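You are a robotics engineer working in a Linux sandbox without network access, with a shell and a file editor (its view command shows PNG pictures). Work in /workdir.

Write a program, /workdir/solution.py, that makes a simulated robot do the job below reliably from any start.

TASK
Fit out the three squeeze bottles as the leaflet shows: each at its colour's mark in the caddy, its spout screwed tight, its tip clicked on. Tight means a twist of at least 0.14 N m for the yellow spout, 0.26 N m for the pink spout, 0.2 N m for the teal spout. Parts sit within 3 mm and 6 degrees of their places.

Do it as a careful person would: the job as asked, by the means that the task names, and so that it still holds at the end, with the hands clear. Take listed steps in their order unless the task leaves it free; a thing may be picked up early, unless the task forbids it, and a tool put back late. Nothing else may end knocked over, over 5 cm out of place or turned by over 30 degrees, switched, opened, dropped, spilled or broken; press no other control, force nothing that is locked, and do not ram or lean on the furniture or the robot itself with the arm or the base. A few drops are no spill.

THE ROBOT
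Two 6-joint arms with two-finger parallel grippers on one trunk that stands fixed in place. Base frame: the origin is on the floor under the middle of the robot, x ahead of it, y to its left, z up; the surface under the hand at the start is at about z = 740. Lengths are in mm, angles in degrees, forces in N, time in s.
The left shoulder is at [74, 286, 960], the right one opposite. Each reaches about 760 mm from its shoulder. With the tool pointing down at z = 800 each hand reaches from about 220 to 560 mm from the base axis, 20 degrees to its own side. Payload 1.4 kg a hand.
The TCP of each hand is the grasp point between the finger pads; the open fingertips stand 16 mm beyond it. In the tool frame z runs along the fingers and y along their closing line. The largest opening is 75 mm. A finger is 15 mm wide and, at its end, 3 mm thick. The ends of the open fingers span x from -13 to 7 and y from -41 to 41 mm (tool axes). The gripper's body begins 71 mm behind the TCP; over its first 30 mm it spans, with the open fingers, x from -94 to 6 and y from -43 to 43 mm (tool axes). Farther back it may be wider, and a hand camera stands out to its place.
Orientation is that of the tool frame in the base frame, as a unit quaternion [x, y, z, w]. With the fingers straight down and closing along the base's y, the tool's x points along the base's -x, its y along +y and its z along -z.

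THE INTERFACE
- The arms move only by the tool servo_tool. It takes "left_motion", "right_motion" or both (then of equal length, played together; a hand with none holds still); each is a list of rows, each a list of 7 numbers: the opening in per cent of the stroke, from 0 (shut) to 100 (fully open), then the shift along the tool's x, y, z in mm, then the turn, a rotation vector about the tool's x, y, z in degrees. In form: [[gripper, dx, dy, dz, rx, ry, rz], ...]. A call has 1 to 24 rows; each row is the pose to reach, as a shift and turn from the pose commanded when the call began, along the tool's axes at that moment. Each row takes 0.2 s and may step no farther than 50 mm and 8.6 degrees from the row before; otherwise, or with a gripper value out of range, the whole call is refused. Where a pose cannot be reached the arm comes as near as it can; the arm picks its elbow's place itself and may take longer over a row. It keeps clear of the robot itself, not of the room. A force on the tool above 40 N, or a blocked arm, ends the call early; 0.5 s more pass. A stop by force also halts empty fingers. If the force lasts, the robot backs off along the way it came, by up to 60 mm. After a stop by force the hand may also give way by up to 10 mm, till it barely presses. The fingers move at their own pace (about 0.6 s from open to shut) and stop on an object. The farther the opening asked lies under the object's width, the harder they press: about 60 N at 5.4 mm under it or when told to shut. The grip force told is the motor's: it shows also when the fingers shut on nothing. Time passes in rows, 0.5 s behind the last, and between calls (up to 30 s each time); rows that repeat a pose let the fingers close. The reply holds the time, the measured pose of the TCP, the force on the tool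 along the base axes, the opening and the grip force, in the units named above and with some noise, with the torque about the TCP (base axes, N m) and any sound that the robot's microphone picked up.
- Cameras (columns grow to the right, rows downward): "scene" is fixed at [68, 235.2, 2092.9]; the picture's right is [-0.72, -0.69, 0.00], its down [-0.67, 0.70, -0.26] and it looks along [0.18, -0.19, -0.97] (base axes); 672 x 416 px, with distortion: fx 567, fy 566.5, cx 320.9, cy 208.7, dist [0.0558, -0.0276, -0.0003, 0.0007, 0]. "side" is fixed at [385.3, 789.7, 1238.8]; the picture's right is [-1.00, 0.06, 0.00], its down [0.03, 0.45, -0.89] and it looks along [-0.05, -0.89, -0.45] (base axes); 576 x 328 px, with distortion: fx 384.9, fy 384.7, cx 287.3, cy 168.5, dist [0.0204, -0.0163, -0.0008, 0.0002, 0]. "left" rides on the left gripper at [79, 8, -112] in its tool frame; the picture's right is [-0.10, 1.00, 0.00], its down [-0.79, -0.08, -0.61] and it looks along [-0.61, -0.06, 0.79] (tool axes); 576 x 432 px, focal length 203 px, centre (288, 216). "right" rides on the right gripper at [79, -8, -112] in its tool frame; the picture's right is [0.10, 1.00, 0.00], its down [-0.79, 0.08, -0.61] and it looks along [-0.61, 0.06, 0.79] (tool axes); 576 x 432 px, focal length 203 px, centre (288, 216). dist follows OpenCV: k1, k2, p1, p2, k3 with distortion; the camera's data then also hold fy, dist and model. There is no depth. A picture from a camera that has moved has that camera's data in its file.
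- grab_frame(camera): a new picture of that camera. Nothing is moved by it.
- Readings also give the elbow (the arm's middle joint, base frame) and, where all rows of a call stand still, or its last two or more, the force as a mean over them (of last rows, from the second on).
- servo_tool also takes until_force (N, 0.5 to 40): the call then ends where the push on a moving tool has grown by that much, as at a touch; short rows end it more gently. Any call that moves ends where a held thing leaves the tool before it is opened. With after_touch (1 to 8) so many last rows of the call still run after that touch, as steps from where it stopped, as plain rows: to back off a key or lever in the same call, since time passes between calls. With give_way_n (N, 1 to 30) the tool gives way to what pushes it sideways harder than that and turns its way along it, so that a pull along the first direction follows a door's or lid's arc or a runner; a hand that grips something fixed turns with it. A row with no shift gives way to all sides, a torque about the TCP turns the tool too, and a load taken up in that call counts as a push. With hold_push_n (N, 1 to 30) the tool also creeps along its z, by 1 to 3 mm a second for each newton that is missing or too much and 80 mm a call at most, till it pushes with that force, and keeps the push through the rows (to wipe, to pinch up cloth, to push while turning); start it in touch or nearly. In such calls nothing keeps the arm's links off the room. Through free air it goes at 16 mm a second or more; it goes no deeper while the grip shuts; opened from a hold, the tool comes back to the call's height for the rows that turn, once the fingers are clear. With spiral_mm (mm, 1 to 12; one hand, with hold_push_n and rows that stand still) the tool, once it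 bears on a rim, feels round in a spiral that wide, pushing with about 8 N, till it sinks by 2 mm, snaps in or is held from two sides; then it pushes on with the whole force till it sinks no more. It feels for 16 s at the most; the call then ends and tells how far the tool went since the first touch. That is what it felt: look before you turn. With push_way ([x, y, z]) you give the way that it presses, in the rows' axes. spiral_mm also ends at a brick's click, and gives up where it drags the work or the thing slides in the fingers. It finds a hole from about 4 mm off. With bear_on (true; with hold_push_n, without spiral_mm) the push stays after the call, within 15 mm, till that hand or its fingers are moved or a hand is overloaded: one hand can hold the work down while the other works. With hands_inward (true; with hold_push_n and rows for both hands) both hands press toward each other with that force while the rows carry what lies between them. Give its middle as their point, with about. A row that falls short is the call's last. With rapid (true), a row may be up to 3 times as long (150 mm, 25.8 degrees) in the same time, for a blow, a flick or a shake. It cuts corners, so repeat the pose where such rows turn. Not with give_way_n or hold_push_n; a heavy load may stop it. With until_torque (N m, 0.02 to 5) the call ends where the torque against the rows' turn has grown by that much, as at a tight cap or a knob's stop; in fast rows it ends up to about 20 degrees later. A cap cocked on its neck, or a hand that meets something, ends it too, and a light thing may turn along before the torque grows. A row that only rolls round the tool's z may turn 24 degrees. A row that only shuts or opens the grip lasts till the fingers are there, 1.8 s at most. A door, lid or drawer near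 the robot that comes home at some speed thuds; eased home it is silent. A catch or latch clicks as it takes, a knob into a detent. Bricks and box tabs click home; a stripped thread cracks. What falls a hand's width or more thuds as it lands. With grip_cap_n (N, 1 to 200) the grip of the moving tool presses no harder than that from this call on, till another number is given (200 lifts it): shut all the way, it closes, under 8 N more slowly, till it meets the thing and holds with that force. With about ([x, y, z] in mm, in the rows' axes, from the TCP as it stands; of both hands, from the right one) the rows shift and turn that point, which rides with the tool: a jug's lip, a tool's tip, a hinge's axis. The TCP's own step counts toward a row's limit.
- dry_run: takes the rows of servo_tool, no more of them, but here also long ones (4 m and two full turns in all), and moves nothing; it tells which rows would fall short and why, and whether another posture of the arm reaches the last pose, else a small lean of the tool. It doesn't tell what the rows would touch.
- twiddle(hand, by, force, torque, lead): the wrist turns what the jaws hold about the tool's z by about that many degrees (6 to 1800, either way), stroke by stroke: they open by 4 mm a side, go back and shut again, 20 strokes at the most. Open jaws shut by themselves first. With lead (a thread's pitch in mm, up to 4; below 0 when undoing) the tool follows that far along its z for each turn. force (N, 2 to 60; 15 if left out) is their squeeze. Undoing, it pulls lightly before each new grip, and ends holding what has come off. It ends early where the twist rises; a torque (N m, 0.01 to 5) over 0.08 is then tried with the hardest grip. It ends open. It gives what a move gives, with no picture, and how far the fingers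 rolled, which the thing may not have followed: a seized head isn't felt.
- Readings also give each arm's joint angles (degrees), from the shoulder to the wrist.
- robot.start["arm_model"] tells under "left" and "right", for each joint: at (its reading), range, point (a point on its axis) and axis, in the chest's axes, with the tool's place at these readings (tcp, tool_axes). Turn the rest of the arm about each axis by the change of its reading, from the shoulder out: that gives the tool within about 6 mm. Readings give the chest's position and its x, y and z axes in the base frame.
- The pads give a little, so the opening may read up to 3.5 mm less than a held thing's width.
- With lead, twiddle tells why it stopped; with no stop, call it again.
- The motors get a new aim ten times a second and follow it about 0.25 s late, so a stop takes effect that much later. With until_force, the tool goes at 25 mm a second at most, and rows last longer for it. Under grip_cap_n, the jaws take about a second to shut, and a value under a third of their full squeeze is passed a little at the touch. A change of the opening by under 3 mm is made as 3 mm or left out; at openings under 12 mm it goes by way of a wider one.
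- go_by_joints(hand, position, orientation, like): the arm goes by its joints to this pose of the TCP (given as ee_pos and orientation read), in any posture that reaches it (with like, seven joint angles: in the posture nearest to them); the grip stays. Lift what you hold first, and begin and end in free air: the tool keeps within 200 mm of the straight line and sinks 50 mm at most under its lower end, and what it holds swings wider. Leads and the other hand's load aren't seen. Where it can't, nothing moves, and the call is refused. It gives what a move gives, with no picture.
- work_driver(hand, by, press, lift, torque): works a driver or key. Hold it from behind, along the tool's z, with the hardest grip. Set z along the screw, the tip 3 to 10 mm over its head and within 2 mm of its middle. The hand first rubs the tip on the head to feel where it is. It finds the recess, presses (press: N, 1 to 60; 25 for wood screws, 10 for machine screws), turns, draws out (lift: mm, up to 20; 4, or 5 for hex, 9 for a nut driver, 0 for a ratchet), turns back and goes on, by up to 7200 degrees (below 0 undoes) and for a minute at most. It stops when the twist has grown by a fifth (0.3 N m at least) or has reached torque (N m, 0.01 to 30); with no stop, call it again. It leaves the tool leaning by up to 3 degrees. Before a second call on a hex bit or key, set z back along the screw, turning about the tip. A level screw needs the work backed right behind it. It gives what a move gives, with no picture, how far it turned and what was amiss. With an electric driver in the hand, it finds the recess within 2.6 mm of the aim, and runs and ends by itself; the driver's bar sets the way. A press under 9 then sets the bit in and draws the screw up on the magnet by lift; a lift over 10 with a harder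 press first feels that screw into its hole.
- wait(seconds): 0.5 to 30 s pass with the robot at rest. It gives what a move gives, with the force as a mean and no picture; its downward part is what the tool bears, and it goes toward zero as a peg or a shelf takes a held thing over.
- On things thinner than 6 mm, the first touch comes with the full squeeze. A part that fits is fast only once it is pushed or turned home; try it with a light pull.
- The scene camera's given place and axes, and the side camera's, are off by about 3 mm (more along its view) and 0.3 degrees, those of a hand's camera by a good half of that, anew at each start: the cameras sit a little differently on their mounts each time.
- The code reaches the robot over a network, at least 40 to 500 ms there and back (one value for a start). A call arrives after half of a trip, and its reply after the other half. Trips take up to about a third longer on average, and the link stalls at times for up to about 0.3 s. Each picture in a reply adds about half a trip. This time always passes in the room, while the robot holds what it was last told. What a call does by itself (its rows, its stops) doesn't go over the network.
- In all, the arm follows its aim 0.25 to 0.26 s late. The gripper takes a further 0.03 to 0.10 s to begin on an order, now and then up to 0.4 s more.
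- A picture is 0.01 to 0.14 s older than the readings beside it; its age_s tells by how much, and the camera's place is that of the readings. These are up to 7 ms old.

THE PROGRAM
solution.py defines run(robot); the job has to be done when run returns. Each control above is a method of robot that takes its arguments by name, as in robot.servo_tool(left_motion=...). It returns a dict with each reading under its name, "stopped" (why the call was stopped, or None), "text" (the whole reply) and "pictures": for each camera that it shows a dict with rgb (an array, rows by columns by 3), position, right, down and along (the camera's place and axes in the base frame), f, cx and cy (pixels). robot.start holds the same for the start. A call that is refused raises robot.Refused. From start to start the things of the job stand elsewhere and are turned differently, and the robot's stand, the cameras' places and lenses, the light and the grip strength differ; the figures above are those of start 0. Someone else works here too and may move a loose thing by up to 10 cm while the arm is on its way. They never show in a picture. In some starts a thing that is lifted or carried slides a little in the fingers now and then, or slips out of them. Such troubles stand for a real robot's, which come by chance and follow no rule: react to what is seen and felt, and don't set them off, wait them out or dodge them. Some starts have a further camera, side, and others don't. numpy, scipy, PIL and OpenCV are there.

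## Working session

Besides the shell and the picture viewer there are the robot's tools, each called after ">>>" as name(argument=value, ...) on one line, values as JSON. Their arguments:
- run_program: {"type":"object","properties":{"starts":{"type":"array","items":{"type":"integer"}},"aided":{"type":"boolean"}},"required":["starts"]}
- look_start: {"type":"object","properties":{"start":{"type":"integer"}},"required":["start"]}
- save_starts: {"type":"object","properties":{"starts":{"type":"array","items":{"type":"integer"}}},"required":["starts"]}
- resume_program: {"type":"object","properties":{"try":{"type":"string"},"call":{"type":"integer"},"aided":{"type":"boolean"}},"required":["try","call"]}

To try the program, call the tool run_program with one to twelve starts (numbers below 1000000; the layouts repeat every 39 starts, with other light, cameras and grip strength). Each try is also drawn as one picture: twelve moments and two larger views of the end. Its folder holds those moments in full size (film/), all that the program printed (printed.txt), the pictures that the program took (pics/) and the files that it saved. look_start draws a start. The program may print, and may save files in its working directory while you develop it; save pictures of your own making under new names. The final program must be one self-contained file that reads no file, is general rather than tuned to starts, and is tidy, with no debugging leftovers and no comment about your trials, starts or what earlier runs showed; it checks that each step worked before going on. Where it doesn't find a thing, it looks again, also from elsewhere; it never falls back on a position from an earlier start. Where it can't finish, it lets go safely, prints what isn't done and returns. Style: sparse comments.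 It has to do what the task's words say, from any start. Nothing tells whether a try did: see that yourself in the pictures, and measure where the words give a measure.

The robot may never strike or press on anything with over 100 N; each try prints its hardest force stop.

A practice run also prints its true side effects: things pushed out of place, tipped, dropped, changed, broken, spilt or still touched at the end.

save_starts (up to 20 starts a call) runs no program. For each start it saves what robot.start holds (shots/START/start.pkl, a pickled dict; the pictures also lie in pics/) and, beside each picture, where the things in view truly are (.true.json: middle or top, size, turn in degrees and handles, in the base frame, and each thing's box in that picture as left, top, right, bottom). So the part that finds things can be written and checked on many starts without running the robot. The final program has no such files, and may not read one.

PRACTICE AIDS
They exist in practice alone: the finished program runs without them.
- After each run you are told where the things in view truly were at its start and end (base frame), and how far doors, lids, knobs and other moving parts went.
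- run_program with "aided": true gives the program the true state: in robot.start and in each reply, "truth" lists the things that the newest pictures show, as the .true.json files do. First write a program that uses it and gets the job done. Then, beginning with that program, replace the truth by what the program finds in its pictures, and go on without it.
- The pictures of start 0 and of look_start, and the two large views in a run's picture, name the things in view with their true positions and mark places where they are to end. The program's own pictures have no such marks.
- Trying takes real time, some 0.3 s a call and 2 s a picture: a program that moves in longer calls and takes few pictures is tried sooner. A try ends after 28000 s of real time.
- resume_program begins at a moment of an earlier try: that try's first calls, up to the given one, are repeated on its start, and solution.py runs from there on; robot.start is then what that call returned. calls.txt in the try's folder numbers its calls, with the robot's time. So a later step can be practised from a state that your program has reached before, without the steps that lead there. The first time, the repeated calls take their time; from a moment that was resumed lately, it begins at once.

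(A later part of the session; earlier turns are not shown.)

```bash
cd /workdir/dev; cat src/f_parts.py src/g_survey.py src/h_plan.py
```

```text
# ---------------------------------------------------------------- finding the parts

AXES = [direction(tilt, heading) for tilt in (0, 25, 45, 60, 75, 90, 105, 118, 135, 155, 180)
        for heading in np.linspace(0, 360, max(int(20 * np.sin(rad(tilt))), 1), endpoint=False)]
FACE_AREA = {BOTTLE: (250, 2200), SPOUT: (380, 1500), TIP: (70, 450)}


class Blob:
    """A patch of one colour in a picture."""

    def __init__(self, shot, pixels):
        self.shot, self.pixels, self.uv = shot, pixels, pixels.mean(0)
        self.ray = shot.ray(self.uv)
        self.whole = shot.in_clear(pixels[:, None] + 2 * circle(4)[:, :2]).mean() > 0.985

    def area(self, point):
        """Square millimetres that it covers across the line of sight, if it lies at that point."""
        return len(self.pixels) * local(self.shot.T, point)[2] ** 3 / norm(point - self.shot.eye) / self.shot.f ** 2

    def miss(self, point):
        return norm(cross(point - self.shot.eye, self.ray))


def paint(shot, shape, T, corner, size):
    """The coloured surface of a part, as it would show in a window of the picture."""
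    mask = np.zeros(size[::-1], np.uint8)
    for P in shape.coloured:
        uv = shot.project(apply(T, P)) - corner
        out = uv - uv.mean(0)
        uv = ((uv - 0.45 * out / (norm(out, axis=1, keepdims=True) + 1e-6)) * 8).round().astype(np.int32)
        cv2.fillConvexPoly(mask, cv2.convexHull(uv), 1, shift=3)
    h = local(T, shot.eye)[2]
    if shape is BOTTLE and not LABEL[0] < h < LABEL[1]:
        cv2.fillConvexPoly(mask, cv2.convexHull(uv[:16] if h < LABEL[0] else uv[16:]), 0, shift=3)
    return mask


def blobs_of(world, shot, colour):
    mask = shot.colour_mask(colour).copy()
    for part in world.parts.values():
        if part.colour == colour and part.T is not None and local(shot.T, part.middle)[2] > 40:
            mask &= 1 - cv2.dilate(paint(shot, part.shape, part.T, 0, shot.size), np.ones((5, 5)))
    C = world.places['caddy']
    mark = apply(C, grid(HOLES[colour] + np.array([-19, 19]), [-CADDY_HALF[1]], [-11, 11]))
    if local(C, shot.eye)[1] < -CADDY_HALF[1] and (local(shot.T, mark)[:, 2] > 20).all():
        window = cv2.fillConvexPoly(np.zeros_like(mask), cv2.convexHull(shot.project(mark).round().astype(np.int32)), 1)
        mask &= 1 - cv2.dilate(window, np.ones((3, 3)))
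    count, labels, stats, _ = cv2.connectedComponentsWithStats(cv2.morphologyEx(mask, cv2.MORPH_CLOSE, np.ones((3, 3))))
    found = []
    for i in range(1, count):
        x, y, w, h, area = stats[i]
        if 10 <= area < 20000:
            found.append(Blob(shot, np.argwhere(labels[y:y + h, x:x + w] == i)[:, ::-1] + [x, y]))
    return [blob for blob in found if blob.ray[2] < -0.25]


def crossing(eyes, rays):
    across = [np.eye(3) - np.outer(ray, ray) for ray in rays]
    return np.linalg.solve(sum(across) + 1e-9 * np.eye(3), sum(A @ eye for A, eye in zip(across, eyes)))


def sightings(world, blobs):
    """Points where the rays of blobs from several pictures meet, each with those blobs."""
    groups = {}
    for a, b in itertools.combinations(blobs, 2):
        if a.shot is b.shot or angle(a.ray, b.ray) < 8:
            continue
        point = crossing([a.shot.eye, b.shot.eye], [a.ray, b.ray])
        slack = 3 + 0.28 * np.sqrt(a.area(point).clip(0))
        if not (TABLE - 5 < point[2] < 930 and 170 < point[0] < 800 and abs(point[1]) < 620) or a.miss(point) > slack / 2:
            continue
        group = tuple(c for c in blobs if c.miss(point) < slack and c.area(point) > 25)
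        if len({c.shot for c in group}) > 1:
            groups[group] = crossing([c.shot.eye for c in group], [c.ray for c in group])
    found, used = [], set()
    for group in sorted(groups, key=lambda g: (-len(g), sum(c.miss(groups[g]) for c in g))):
        on_leaflet = box_distance(groups[group][None], world.places['leaflet'] @ SHEET, SHEET_HALF + [5, 5, 9])[0] < 5
        if len(set(group) - used) > 1 and not on_leaflet:
            found.append((groups[group], group))
        used |= set(group)
    return found


def likeness(shape, T, views):
    """How well a part at T matches its blobs, each shifted onto it, and the shift in space that would need."""
    overlaps, aims = [], []
    middle = apply(T, shape.coloured[0].mean(0))
    for blob, corner, window in views:
        shift = np.zeros(2)
        for final in (False, True):
            mask = paint(blob.shot, shape, T, corner - shift, np.array(window.shape[::-1]))
            m = cv2.moments(mask, True)
            if not final and m['m00']:
                shift = blob.uv - corner - np.array([m['m10'], m['m01']]) / m['m00']
        overlaps.append((mask & window).sum() / (mask | window).sum())
        aims.append(blob.shot.ray(blob.shot.project(middle) + shift))
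    return np.mean(overlaps), crossing([view[0].shot.eye for view in views], aims) - middle


def recognise(world, part, point, blobs):
    """The part's best pose at a sighting, with a score from 0 to 1."""
    shape = part.shape
    ranked = sorted(blobs, key=lambda b: (not b.whole, -len(b.pixels) * b.area(point)))
    if not FACE_AREA[shape][0] < ranked[0].area(point) < FACE_AREA[shape][1]:
        return 0.0, None
    chosen = [ranked[0]]
    for blob in ranked[1:]:
        if len(chosen) < 3 and all(blob.shot is not c.shot and angle(blob.ray, c.ray) > 7 for c in chosen):
            chosen.append(blob)
    if len(chosen) < 2:
        return 0.0, None
    views = []
    for blob in chosen:
        half = int(np.abs(blob.pixels - blob.uv).max() * 1.5) + 6
        corner, window = blob.uv.round().astype(int) - half, np.zeros((2 * half, 2 * half), np.uint8)
        window[tuple((blob.pixels - corner).T[::-1])] = 1
        views.append((blob, corner, window))
    guesses = []
    for axis in AXES:
        T = pose(frame(axis), point - axis * shape.coloured[0][:, 2].mean())
        overlap, shift = likeness(shape, T, views)
        guesses.append((overlap, shifted(T, shift)))
    guesses.sort(key=lambda g: -g[0])
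    shots, tried, best = list(dict.fromkeys(b.shot for b in ranked))[:6], [], (0.0, None)
    for overlap, T in guesses:
        if len(tried) == 4 or overlap < max(0.4, guesses[0][0] - 0.15):
            break
        if any(angle(T[:3, 2], axis) < 50 for axis in tried):
            continue
        tried.append(T[:3, 2])
        T, _ = fit_part(part, T, shots, lambda T: np.zeros(1), (3, 2))
        afloat = abs(world.ground(apply(T, shape.cloud), but=('leaflet',)).min())
        T, share = fit_part(part, T, shots, world.resting(part, T, tilt=world.rest_tilt(part, T)), (2, 2, 1.5))
        score = (likeness(shape, T, views)[0] + share) / 2 - 0.02 * max(afloat - 3, 0)
        note('   cand', part, likeness(shape, T, views)[0], share, afloat, angle(T[:3, 2], UP))
        best = max(best, (score, T), key=lambda b: b[0])
    return best


def find_parts(world, shots):
    """Looks in the pictures for the parts whose places are unknown."""
    for colour in HOLES:
        missing = [part for part in world.parts.values() if part.colour == colour and part.T is None]
        if not missing:
            continue
        seen = sightings(world, [blob for shot in shots for blob in blobs_of(world, shot, colour)])[:8]
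        options = [(*recognise(world, part, *sighting), part, sighting[0], len(sighting[1]))
                   for part in missing for sighting in seen]
        taken = []
        for score, T, part, point, count in sorted(options, key=lambda o: -o[0] - 0.02 * min(o[4], 5)):
            if score > 0.45 and part.T is None and all(norm(point - other) > 15 for other in taken):
                part.T, part.score = T, score
                taken.append(point)


# ---------------------------------------------------------------- looking round

# The left hand's lookouts as x, y, z, heading and lean; the right hand's are their mirror images.
LOOKOUTS = [(270, 110, 975, -10, -5), (290, 340, 985, 15, 0), (400, 340, 965, 5, 15), (400, 230, 955, -50, 10),
            (385, 110, 960, -5, 20)]
FURTHER_LOOKOUTS = [(320, 200, 950, -90, 0), (330, 380, 950, 70, 0), (440, 160, 960, 30, 20), (250, 260, 940, 0, -10),
                    (400, 30, 975, -45, 30)]


def look_round(world, lookouts):
    shots = []
    for arm in sorted(world.arms.values(), key=lambda arm: abs(arm.tool()[1, 3])):
        side = SIDE[arm.hand]
        if arm.engaged:
            continue
        world.other(arm).park()
        for x, y, z, heading, lean in lookouts:
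            a = arm.solve(pose(attitude(heading * side, lean), [x, y * side, z]))
            if leeway(a) > 1 and world.gap(arm, a) > 20 and arm.route(arm.joints, a, 18):
                arm.travel(a)
                shots.append(world.snap(arm))
    return shots


def first_survey(world):
    shots = [world.snap(arm) for arm in world.arms.values()] + look_round(world, LOOKOUTS)
    world.find_board(shots)
    for shot in shots + shots:
        world.locate(shot)
    world.find_leaflet(shots)
    world.find_caddy(shots)
    for shot in shots + shots:
        world.locate(shot, reach=8)
    world.level_caddy()
    for shot in shots:
        world.locate(shot, reach=4)
    sure = world.read_marks(shots)
    for shot in shots:
        world.note_solids(shot)
    find_parts(world, shots)
    return shots, sure


# ---------------------------------------------------------------- planning grasps

# grips: a height on the part's axis, with that point's x and z in the tool's axes
# leans: the tool's leans at which the part may be put in its place
# releases: for each tilt at which it is left to rest, the tilts from which it comes there by itself
# seat: how high it first sits on the part under it; entry: how far it goes in till then
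Handling = collections.namedtuple('Handling', 'grips squeeze approach leans releases seat entry')
HANDLING = {
    BOTTLE: Handling([(66, 0, 4)], 25, 58, range(-70, 61, 10), {0: (0,), 90: (90,)}, None, HOLE_DEPTH),
    SPOUT: Handling([(9, 0, 8.5), (10, 0, 11.5)], 35, 48, range(-80, 31, 8), {0: (0, 12, 24), 118: (118, 104, 90)}, 96.5, 8.5),
    TIP: Handling([(12, 0, 8), (12, 0, 11), (12, 2.5, 12.5), (12, -2.5, 12.5)], 30, 32, range(-88, 31, 8),
                  {0: (0,), 90: (90, 105, 120)}, 32.0, 10.0),
}
ROOM = 4.0
HAND_CORNERS = np.array([[-92.0, 0, -51], [98, 0, -109]])
Move = collections.namedtuple('Move', 'cost grasp pick place last', defaults=[None, None, None, False])


class Grasp:
    """A way to hold a part; lean is the tool's lean when the part is upright."""

    def __init__(self, arm, shape, lean, grip):
        self.arm, self.shape, self.lean, self.height = arm, shape, lean, grip[0]
        self.point = np.array([grip[1], 0.0, grip[2]])
        self.on_part = pose(attitude(0, lean), UP * self.height) @ pose(np.eye(3), -self.point)
        self.width = 2 * shape.radius_at(self.height)

    def tool(self, T, spin):
        return T @ pose(rz(rad(spin)), [0, 0, 0]) @ self.on_part


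def room_at(world, arm, tools, but, opening, spare=2.0, beside=None):
    """The least room around an arm at these poses; below zero where it does not reach one."""
    angles = [arm.solve(T) for T in tools]
    if min(map(leeway, angles)) < spare or np.ptp(angles, axis=0).max() > 1:
        return -1.0
    return min(world.gap(arm, a, but, opening, beside=beside) for a in angles)


def best_tool(world, grasp, part, T, spins, clear, rise=25.0, spare=4.0):
    """The cost and the tool's pose of the best way to have a grasp on a part at T, or None.

    The open fingers stand clear by so many millimetres a side, and the part can rise by so many."""
    arm, options = grasp.arm, []
    for spin in spins:
        tool = grasp.tool(T, spin)
        a = arm.solve(tool) if apply(tool, HAND_CORNERS)[:, 2].min() > TABLE + ROOM else None
        if leeway(a) > spare:
            awkward = (abs(a[4]) + abs(a[5])) / 4 + (angle(-tool[:3, 2], UP) / 60) ** 2 + max(grasp.point[2] - 8, 0) / 12
            options.append((10 / leeway(a) + awkward, a, tool))
    found, opening = [], grasp.width + 2 * clear
    for cost, a, tool in sorted(options, key=lambda o: o[0]):
        if len(found) == 4 or any(cost + 0.25 > other for other, _ in found):
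            break
        others = backed(tool, HANDLING[grasp.shape].approach), lifted(tool, rise)
        if world.gap(arm, a, (part,), opening) > ROOM and room_at(world, arm, others, (part,), opening) > ROOM:
            found.append((cost + 4 / max(world.gap(arm, a, (part, 'floor'), opening + 8), 2), tool))
    return min(found, key=lambda f: f[0], default=None)


def by_cost(options):
    return sorted(filter(None, options), key=lambda option: option[0])


def on_end(T):
    return abs(T[2, 2]) > 0.966


def laid(world, shape, spot, axis):
    """The pose of a part that is set down with its middle over the spot."""
    T = pose(frame(axis), np.r_[spot, 0] - axis * shape.length / 2)
    return lifted(T, world.floor(np.r_[spot, 0][None])[0] - apply(T, shape.cloud)[:, 2].min())


def seat_of(world, part):
    """Where a part sits once it is put in its place, before it is screwed or pushed home."""
    if part.shape is BOTTLE:
        return world.places['caddy'] @ pose(np.eye(3), [HOLES[part.colour], 0, CADDY_HALF[2] - HOLE_DEPTH])
    return lifted(world.under(part).T, HANDLING[part.shape].seat)


def free_spots(world, part, hands, count):
    """Level places with room around them, first those near the part and handy for these hands."""
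    radius = part.shape.span
    spots = grid(np.arange(235, 620, 15), np.arange(-450, 451, 15), [TABLE + 5])
    beyond = np.abs(local(world.places['board'], spots)[:, :2]) - BOARD_HALF[:2]
    behind = (spots[:, 0] > world.places['board'][0, 3]) & (beyond[:, 1] > 0)
    spots = spots[(np.abs(beyond.max(1)) > radius + 8) & ~behind]
    things = [apply(other.T, other.shape.cloud[::3]) for other in world.parts.values() if other is not part and other.T is not None]
    P = np.vstack([*things, world.reserved, apply(world.places['caddy'], Caddy.cloud)])
    room = np.array([(norm(P[:, :2] - spot[:2], axis=1) - (P[:, 2] - BOARD_TOP).clip(0) / 4).min() for spot in spots])
    room = np.minimum(room, box_distance(spots, world.places['leaflet'] @ SHEET, SHEET_HALF) - 20) - radius
    spots, room = spots[room > 8, :2], room[room > 8]
    cost = norm(spots - part.middle[:2], axis=1) / 300 + 30 / np.minimum(room, 80)
    for hand in hands:
        cost += ((norm(spots - arm_base(hand)[:2], axis=1) - 350) / 150) ** 2
    chosen = []
    for spot in spots[np.argsort(cost)]:
        if len(chosen) < count and all(norm(spot - other) > 45 for other in chosen):
            chosen.append(spot)
    return chosen


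class Planner:
    """Finds moves for a loose part: straight to its place, or to a rest from which it can be gripped anew."""

    def __init__(self, world, part):
        self.world, self.part, self.shape, self.how = world, part, part.shape, HANDLING[part.shape]

    def pick(self, grasp, T):
        spins = range(0, 360, 15) if on_end(T) else (0, 180, -12, 12, 168, 192)
        return best_tool(self.world, grasp, self.part, pose(frame(T[:3, 2]), T[:3, 3]), spins, 5)

    def picks(self):
        """The grasps by which the part can be taken as it lies, each with its cost and the tool's pose."""
        tilt = self.part.tilt
        leans = sorted(np.arange(-48, 61, 12 if on_end(self.part.T) else 6), key=abs)
        for lean, sign, grip, arm in itertools.product(leans, (1, -1), self.how.grips, self.world.arms.values()):
            if sign > 0 or not on_end(self.part.T):
                grasp = Grasp(arm, self.shape, (lean + sign * tilt + 180) % 360 - 180, grip)
                pick = self.pick(grasp, self.part.T)
                if pick:
                    yield Move(pick[0], grasp, pick[1])

    def final(self, grasp):
        """The move that puts the part in its place with this grasp, or None."""
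        place = best_tool(self.world, grasp, self.part, seat_of(self.world, self.part), range(0, 360, 10), 4,
                          self.how.entry + 16, 6.0)
        return place and Move(place[0] + max(grasp.lean, 0) / 30, grasp, None, place[1], True)

    def finals(self):
        choices = itertools.product(self.world.arms.values(), self.how.leans, self.how.grips)
        return by_cost(self.final(Grasp(arm, self.shape, lean, grip)) for arm, lean, grip in choices)

    def direct(self, T):
        best = None
        for move in self.finals:
            pick = (not best or move.cost + 0.5 < best.cost) and self.pick(move.grasp, T)
            if pick and (not best or move.cost + pick[0] < best.cost):
                best = move._replace(cost=move.cost + pick[0], pick=pick[1])
        return best

    def transfer(self, picks, spot, rest, heading):
        """The best move that leaves the part resting at a spot, or None."""
        best = None
        for tilt in self.how.releases[rest]:
            headings = range(0, 360, 30) if tilt != rest == 0 else [heading]
            for T in [laid(self.world, self.shape, spot, direction(tilt, h)) for h in headings]:
                for move in picks:
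                    cost = move.cost + abs(tilt - rest) / 20
                    if best and cost + 0.7 > best.cost:
                        break
                    place = best_tool(self.world, move.grasp, self.part, T, (0, 180) if tilt else range(0, 360, 20), 4)
                    if place and (not best or cost + place[0] < best.cost):
                        best = move._replace(cost=cost + place[0], place=place[1])
        return best

    def detour(self, picks, onward):
        """A move to a free spot; with onward, to one from which the part can go on to its place."""
        found = []
        hands = [moves[0].grasp.arm.hand for moves in (picks, onward and self.finals) if moves]
        for rank, spot in enumerate(free_spots(self.world, self.part, hands, 16) if picks else ()):
            for rest in self.how.releases:
                options = []
                for heading in range(0, 360, 30) if rest else [0]:
                    T = laid(self.world, self.shape, spot, direction(rest, heading))
                    then = self.direct(T) if onward else Move(0.0)
                    if then:
                        options.append((then.cost + rank / 8 + (rest > 0 and self.shape is not TIP), heading))
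                for cost, heading in sorted(options):
                    move = self.transfer(picks, spot, rest, heading)
                    if move:
                        found.append(move._replace(cost=move.cost + cost))
                        break
            if len(found) > 2:
                break
        return min(found, key=lambda move: move.cost, default=None)

    def aside(self):
        return self.detour(by_cost(self.picks()), False)

    def next_move(self):
        return self.finals and (self.direct(self.part.T) or self.detour(by_cost(self.picks()), True))

    def amended(self, move, grasp, onward):
        """The rest of a move, for the grasp that the hand has in fact."""
        if abs((grasp.lean - move.grasp.lean + 180) % 360 - 180) < 6:
            return move
        fits = onward and self.how.leans[0] - 6 < grasp.lean < self.how.leans[-1] + 6
        held = [Move(0.0, grasp)]
        return fits and self.final(grasp) or onward and self.detour(held, True) or self.detour(held, False)
```

```bash
cd /workdir/dev; cat src/i_station.py src/j_handle.py
```

```text
# ---------------------------------------------------------------- planning the work at the caddy

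SPOUT_HOME, TIP_HOME = 92.0, 30.0
TURNING_GRIP, TURNING_OPENING = (10, 0, 9), 46.0
HOLDS, HOLD_OPENING, HOLD_APPROACH = [(-62, (58, 0, 10)), (-70, (68, 0, 10))], 56.0, 45.0
CADDY_OPENING, CADDY_PAD, CADDY_LIFT = 38.0, np.array([-2.0, 0, 10]), 32.0
Stroke = collections.namedtuple('Stroke', 'cost grasp start span')
Pairing = collections.namedtuple('Pairing', 'cost grasp heading stroke')


def plumb(part):
    return pose(np.eye(3), part.T[:3, 3])


def best_stroke(world, arm, spout, beside=None):
    """The headings through which a hand can best turn a spout clockwise, or None."""
    best = None
    for lean in (0, 8, 16, 26, 36):
        if best and lean / 20 + 60 / 110 > best.cost:
            break
        grasp = Grasp(arm, SPOUT, lean, TURNING_GRIP)
        radial = bearing(spout.T[:3, 3] - arm_base(arm.hand))
        headings = radial + np.arange(110, -111, -10)
        tools = [grasp.tool(plumb(spout), heading) for heading in headings]
        rooms = [room_at(world, arm, (T, backed(T, HANDLING[SPOUT].approach)), (spout, world.under(spout)),
                         TURNING_OPENING, 3.0, beside) for T in tools]
        for first, last in itertools.combinations(range(len(tools)), 2):
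            room, span = min(rooms[first:last + 1]), headings[first] - headings[last]
            if room > ROOM and 20 <= span <= 110:
                cost = lean / 20 + 60 / span + 12 / min(room, 30) + abs(first + last - len(tools)) / 200
                if not best or cost < best.cost:
                    best = Stroke(cost, grasp, headings[first], span)
    return best


def best_pairing(world, colour):
    """How one hand can best hold a bottle while the other turns its spout, or None."""
    bottle, options = world.parts[colour, BOTTLE], []
    for arm in world.arms.values():
        holds = []
        for (lean, grip), heading in itertools.product(HOLDS, range(0, 360, 5)):
            grasp = Grasp(arm, BOTTLE, lean, grip)
            T = grasp.tool(plumb(bottle), heading)
            room = room_at(world, arm, (T, backed(T, HOLD_APPROACH)), (bottle,), HOLD_OPENING, 4.0)
            if room > ROOM - 1:
                holds.append((8 / min(room, 16) + 5 / leeway(arm.solve(T)), grasp, heading, arm.solve(T)))
        tried = []
        for cost, grasp, heading, a in sorted(holds, key=lambda hold: hold[0]):
            if len(tried) < 4 and all(abs(heading - other) > 10 for other in tried):
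                tried.append(heading)
                stroke = best_stroke(world, world.other(arm), world.parts[colour, SPOUT], arm.body(a, 2 * BOTTLE.radius))
                if stroke:
                    options.append(Pairing(cost + stroke.cost, grasp, heading, stroke))
    return min(options, key=lambda pairing: pairing.cost, default=None)


def imagined(world, C):
    """The scene with the caddy at C and the bottles and spouts in it, without the tips."""
    scene = copy.copy(world)
    scene.places = dict(world.places, caddy=C)
    scene.parts = {key: Part(*key) for key in world.parts}
    for colour in HOLES:
        bottle = scene.parts[colour, BOTTLE]
        bottle.T = seat_of(scene, bottle)
        scene.parts[colour, SPOUT].T = lifted(bottle.T, SPOUT_HOME)
    return scene


def steadiness(world, C):
    """How far inside the caddy's footing its outer holes would lie; below zero where it would not stand flat."""
    beyond = lambda P: (np.abs(local(world.places['board'], apply(C, P))[:, :2]) - BOARD_HALF[:2]).max(1)
    if C[2, 3] < (TABLE + BOARD_TOP) / 2 + CADDY_HALF[2]:
        return beyond(Caddy.cloud).min() + 12 if beyond(Caddy.cloud).min() > 0 else -1.0
    return -beyond(np.outer(list(HOLES.values()), [1, 0, 0])).max()


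class Station:
    """A place for the caddy at which both hands can work on every bottle."""

    def __init__(self, world, C):
        self.C, self.scene = C, imagined(world, C)
        self.cost, self.swept = 0.0, []
        for colour in HOLES:
            pairing = best_pairing(self.scene, colour)
            if not pairing:
                self.cost = np.inf
                break
            self.cost += pairing.cost / len(HOLES)
            T = pairing.grasp.tool(plumb(self.scene.parts[colour, BOTTLE]), pairing.heading)
            P = np.vstack([apply(backed(T, mm), hand_points(pairing.grasp.arm.hand, HOLD_OPENING)) for mm in (0, HOLD_APPROACH)])
            self.swept.append(P[P[:, 2] < C[2, 3] + 20])

    def reserved(self):
        P = np.vstack(self.swept)
        P[:, 2] = BOARD_TOP
        return np.vstack([P] + [apply(part.T, part.shape.cloud[::3]) for part in self.scene.parts.values() if part.T is not None]
                         + [apply(self.C, Caddy.cloud)])

    def in_the_way(self, part):
        """Tells whether a loose part lies where the caddy or the holding hand will be, or could not be taken there."""
        if box_distance(apply(part.T, part.shape.cloud), self.C, CADDY_HALF + UP * 20).min() < 10:
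            return True
        if part.shape is TIP and part.shape.distance(local(part.T, np.vstack(self.swept))).min() < 8:
            return True
        return len(list(itertools.islice(Planner(self.scene, part).picks(), 3))) < 3


def caddy_grasps():
    """Tool poses in the caddy's axes: one finger in the middle hole, the other outside it or in the next one."""
    top = CADDY_HALF[2] - 6
    wall, web = (CADDY_HALF[1] + HOLE_RADIUS) / 2 - 1.5, HOLES['teal'] / 2
    for side, flip, lean in itertools.product((1, -1), (0, 180), (0, 12, 24, 36)):
        for point, heading in (([0, side * wall, top], flip), ([side * web, 0, top], flip + 90)):
            yield lean, pose(attitude(heading, lean), point) @ pose(np.eye(3), -CADDY_PAD)


def best_carry(world, C, but=()):
    """The cost, arm, grasp and end pose of the best way to carry the caddy to C, either way round; or None."""
    options = []
    for arm, (lean, G) in itertools.product(world.arms.values(), caddy_grasps()):
        start = world.places['caddy']
        for end in (C, C @ pose(rz(np.pi), [0, 0, 0])):
            tools = start @ G, end @ G
            room = min(room_at(world, arm, (T, backed(T, 35), lifted(T, CADDY_LIFT + 8)), ('caddy', *but), CADDY_OPENING, 4.0)
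                       for T in tools)
            if room > ROOM + 2:
                turn = norm(rotvec(end[:3, :3] @ start[:3, :3].T))
                options.append((lean / 24 + 12 / room + turn / 2 + sum(10 / leeway(arm.solve(T)) for T in tools), arm, G, end))
    return min(options, key=lambda o: o[0], default=None)


def choose_station(world):
    """The caddy's place as it is if that will do, else one where its row runs toward the gap between the arms."""
    now, candidates = world.places['caddy'], []
    if angle(now[:3, 2], UP) < 2 and steadiness(world, now) > 10:
        station = Station(world, now)
        if station.cost < 7:
            return station
    clouds = [apply(part.T, part.shape.cloud[::3]) for part in world.loose()]
    for side, x, y, slant in itertools.product((1, -1), range(290, 490, 10), range(-20, 101, 15), (15, 22, 30)):
        for foot in (TABLE, BOARD_TOP):
            C = pose(rz(rad(side * slant)), [x, side * y, foot + CADDY_HALF[2]])
            footing = steadiness(world, C)
            if footing > 14 and box_distance(apply(C, Caddy.cloud), world.places['leaflet'] @ SHEET, SHEET_HALF).min() > 20:
                crowd = sum(np.interp(box_distance(P, C, CADDY_HALF).min(), [10, 25, 60], [1, 0.5, 0]) for P in clouds)
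                handy = ((x - 370) / 70) ** 2 + ((y - 45) / 60) ** 2 + ((slant - 22) / 15) ** 2
                candidates.append((crowd + handy + 25 / min(footing, 30) + norm(C[:2, 3] - now[:2, 3]) / 200, C))
    tried, found = [], []
    for cost, C in sorted(candidates, key=lambda c: c[0]):
        if len(found) == 3 or len(tried) == 12:
            break
        if all(norm(C[:2, 3] - other[:2, 3]) + 2 * angle(C[:3, 0], other[:3, 0]) > 28 for other in tried):
            tried.append(C)
            station = Station(world, C)
            covered = [part for part in world.loose() if box_distance(part.middle[None], C, CADDY_HALF)[0] < 25]
            carry = station.cost < np.inf and best_carry(world, C, covered)
            note('station', C[:2, 3], bearing(C[:3, 0]), cost, station.cost, carry and carry[0])
            if carry:
                found.append((cost + station.cost + carry[0] / 2, station))
    if not found:
        raise Trouble('no place for the caddy lets both hands work')
    return min(found, key=lambda f: f[0])[1]


# ---------------------------------------------------------------- taking and setting down

def go(world, arm, T):
    """Brings a hand to a pose; the other one makes way if it must."""
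    a, other = arm.solve(T), world.other(arm)
    if leeway(a) < 0:
        raise Trouble(f'the {arm.hand} hand does not reach')
    if norm(other.tool()[:3, 3] - T[:3, 3]) < 330:
        other.park()
    arm.travel(a)


def view(world, part, point, headings, leans):
    """A picture of a point on a part from close by, looking along the first heading that is free; or None."""
    options = []
    for (rank, heading), lean, arm in itertools.product(enumerate(headings), leans, world.arms.values()):
        T = pose(attitude(heading, lean), point) @ pose(np.eye(3), [14, 0, -36])
        a = arm.solve(T)
        if not arm.engaged and leeway(a) > 4:
            options.append((rank / 2 + leans.index(lean) / 2 + norm(a - arm.joints) / 3, arm, T))
    for _, arm, T in sorted(options, key=lambda o: o[0]):
        sight = np.linspace(point, apply(T, arm.camera[:3, 3]), 30)[3:]
        if world.gap(arm, arm.solve(T), opening=60) > 9 and world.distance(sight, (part,)).min() > 5:
            arm.opening = 60.0
            go(world, arm, T)
            return world.look(arm)
    return None


def measure_loose(world, shot, part, reaches=(7, 4, 2.5, 1.5, 1.5)):
    old = part.T
    if showing(shot, part, old)[0] < 0.25:
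        return
    T, share = fit_part(part, old, [shot], world.resting(part, old, 5, world.rest_tilt(part, old)), reaches, 0.1)
    note('loose', part, share, np.array(showing(shot, part, T)), T[:3, 3] - old[:3, 3], angle(T[:3, 2], old[:3, 2]))
    if share < 0.2 or showing(shot, part, T)[1] < 0.35:
        part.forget()
        raise Trouble(f'the {part} is not where it was')
    part.T = T


def measure_held(world, shot):
    """Measures how the part sits in the fingers, where it may have slid or swung."""
    arm = shot.arm
    part, tool = arm.held, shot.T @ inv(arm.camera)
    grip = UP * HANDLING[part.shape].grips[0][0]
    point = apply(arm.grasp, grip)
    sight = unit((point - arm.camera[:3, 3]) * [1, 0, 1])

    def fitted(swing, mm, reaches):
        expected = moved(arm.grasp, rad([0, 0, 0, 0, swing, 0]), point)

        def prior(T):
            G = inv(tool) @ T
            shift, turn = apply(G, grip) - point, G[:3, 2] - expected[:3, 2]
            return np.r_[shift / [mm, 0.4, mm], shift @ sight / (mm / 6), turn / rad([2.5 * mm, 0.7, 2.5 * mm])]

        return fit_part(part, tool @ expected, [shot], prior, reaches, 0.05)

    T, share = fitted(0, 1.5, (3, 2, 1.5, 1.5))
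    other = max((fitted(swing, 4.0, (8, 5, 3, 2, 1.5, 1.5)) for swing in (0, -15, 15, -30, 30, -50, 50)), key=lambda f: f[1])
    note('  shares', share, other[1])
    if other[1] > share + 0.08:
        T, share = other
    G = inv(tool) @ T
    note('held', part, share, np.array(showing(shot, part, T)), apply(G, grip) - point, np.degrees(cross(arm.grasp[:3, 2], G[:3, 2])))
    arm.grasp, part.T = G, arm.tool() @ G


def as_held(arm):
    """The grasp that a hand has in fact."""
    axis, height = arm.grasp[:3, 2], HANDLING[arm.held.shape].grips[0][0]
    x, _, z = apply(arm.grasp, UP * height)
    return Grasp(arm, arm.held.shape, -np.degrees(np.arctan2(axis[0], -axis[2])), (height, x, z))


def darkness(shot, part, end):
    """How much darker the middle of a tip's end is than the ring around it, from 0 to 1."""
    face = apply(part.T, np.vstack([circle(8) * 1.5, circle(16) * 5]) + UP * end)
    values = shot.sample(shot.project(face)).max(1)
    return 1 - values[:8].mean() / np.percentile(values[8:], 70)


def find_open_end(world, tip):
    """Looks at a tip's ends; the open one has a dark hole."""
    evidence = 0.0
    for end, sign in sorted([(0, -1), (TIP.length, 1)], key=lambda e: e[1] * (tip.axis[0] - 3 * tip.axis[2])):
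        if sign * tip.axis[2] < -0.5 or abs(evidence) > 0.12:
            continue
        headings = range(0, 360, 30) if on_end(tip.T) else bearing(-sign * tip.axis) + np.array([0, 20, -20, 35, -35])
        shot = view(world, tip, tip.point(end), headings, (-10, 0, -20) if sign * tip.axis[2] > 0.5 else (22, 10, 34))
        if shot:
            measure_loose(world, shot, tip)
            evidence -= sign * (darkness(shot, tip, end) - 0.25)
            note('end', tip, end, darkness(shot, tip, end), tip.tilt, snapshot(shot, tip.point(end)))
    if evidence < 0:
        tip.T = tip.T @ pose(ry(np.pi), UP * TIP.length)
    tip.ends_known = True


def close_in(world, arm, sight, point, approach):
    """Brings the open fingers onto a thing; sight takes a picture and gives the tool's pose for the grip."""
    go(world, arm, backed(sight(None), approach))
    tool = sight(world.look(arm))
    if norm(cross(tool[:3, 3] - arm.tool()[:3, 3], tool[:3, 2])) > 4:
        arm.line(backed(tool, approach), 8)
        tool = sight(world.look(arm))
    arm.line(backed(tool, 14), 8)
    tool = sight(world.look(arm))
    arm.settle(backed(tool, 14), 1.5, point, tool[:3, 2], 0.3, tries=2)
    arm.line(tool, 5)
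    return arm.settle(tool, 0.9, point, tries=4)


def take(world, part, grasp, tool):
    arm, how, on_part = grasp.arm, HANDLING[part.shape], inv(part.T) @ tool
    clear = max(c for c in (5, 8, 11) if c == 5 or world.gap(arm, arm.solve(tool), (part,), grasp.width + 2 * c) > ROOM)
    arm.opening = min(grasp.width + 2 * clear, 75)

    def sight(shot):
        if shot:
            measure_loose(world, shot, part)
            if room_at(world, arm, [part.T @ on_part], (part,), arm.opening, 0.5) < 0.5:
                raise Shifted(f'the {part} lies otherwise than it seemed')
        return part.T @ on_part

    miss = close_in(world, arm, sight, grasp.point, how.approach)
    before = inv(arm.tool()) @ part.T
    width = arm.grip(0, grip_cap_n=how.squeeze)
    note('gripped', part, miss, width, arm.reading('gripper_force'))
    if not grasp.width - 5 < width < grasp.width + 3:
        arm.release(grasp.width + 2 * clear, how.approach)
        part.forget()
        raise Trouble(f'the grip missed the {part}')
    axis = unit(before[:3, 2] * [1, 0, 1])
    point = apply(before, UP * grasp.height) * [1, 0, 1]
    arm.held, arm.grasp = part, pose(rot(cross(before[:3, 2], axis)) @ before[:3, :3], point - grasp.height * axis)
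    arm.line(lifted(arm.tool(), 25), 8, partly=True)
    measure_held(world, world.look(arm))


def tool_for(arm, goal, near):
    """The tool's pose, close to a planned one, that brings the held part's foot and axis to the goal."""
    T = near @ arm.grasp
    return pose(rot(cross(T[:3, 2], goal[:3, 2])) @ T[:3, :3], goal[:3, 3]) @ inv(arm.grasp)


def grounded(world, arm, tool):
    """A tool's pose, raised or lowered till the held thing or the hand just meets the ground."""
    P = apply(tool, np.vstack([apply(arm.grasp, arm.held.shape.cloud), hand_points(arm.hand, arm.width + 8)]))
    return lifted(tool, -(P[:, 2] - world.floor(P)).min())


def set_down(world, grasp, tool):
    arm, part = grasp.arm, grasp.arm.held
    planned = tool @ inv(grasp.on_part)
    go(world, arm, lifted(tool, 22))
    measure_held(world, world.look(arm))
    corrected = grounded(world, arm, tool_for(arm, planned, tool))
    tool = corrected if room_at(world, arm, [corrected], (part, 'floor'), arm.width + 8, 1.0) > 2 else grounded(world, arm, tool)
    arm.line(tool, 5)
    miss = arm.settle(tool, 1.0, grasp.point, tries=3)
    note('down', part, miss, apply(part.T, part.shape.cloud)[:, 2].min(), part.tilt)
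    releases = HANDLING[part.shape].releases
    rest = min(releases, key=lambda rest: np.abs(np.subtract(releases[rest], part.tilt)).min())
    arm.held, part.T = None, laid(world, part.shape, part.middle[:2], direction(rest, bearing(part.axis)))
    arm.release(grasp.width + 9, HANDLING[part.shape].approach)
    measure_loose(world, world.look(arm), part, (12, 8, 4, 2.5, 1.5))


def move_caddy(world, arm, G, end):
    arm.opening = CADDY_OPENING
    miss = close_in(world, arm, lambda shot: world.places['caddy'] @ G, CADDY_PAD, 35)
    width = arm.grip(0, grip_cap_n=50)
    note('caddy gripped', miss, width)
    if not 9 < width < 30:
        arm.release(CADDY_OPENING, 35)
        raise Trouble('the grip missed the caddy')
    arm.held, arm.grasp, world.places['caddy'] = Part('', Caddy), inv(G), None
    try:
        arm.line(lifted(arm.tool(), CADDY_LIFT), 6, partly=True)
        go(world, arm, lifted(end @ G, CADDY_LIFT))
        world.look(arm)
        arm.line(lifted(end @ G, 8), 6)
        arm.settle(lifted(end @ G, 8), 2.0, CADDY_PAD, tries=2)
    finally:
        lower_caddy(world, arm)
    shot = world.look(arm, reach=12)
    note('caddy moved', shot.found, world.places['caddy'][:3, 3] - end[:3, 3], bearing(world.places['caddy'][:3, 0]) - bearing(end[:3, 0]))
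    if shot.found['caddy'][0] < 0.4 * shot.found['caddy'][1]:
        raise Trouble('the caddy is not where it was set down')


def lower_caddy(world, arm):
    try:
        if arm.width > 5:
            arm.line(lifted(grounded(world, arm, arm.tool()), -2), 4, partly=True)
            arm.bear(2, 3, 0)
            note('caddy down', arm.held.T[:3, 3], arm.reading('wrist_force'))
    finally:
        T, arm.held = arm.held.T, None
        foot = world.floor(T[None, :3, 3])[0]
        world.set_place('caddy', pose(rz(rad(bearing(T[:3, 0]))), [*T[:2, 3], foot + CADDY_HALF[2]]), np.array([6, 6, 0, 0, 0, rad(5)]))
        arm.release(CADDY_OPENING, 40)
```

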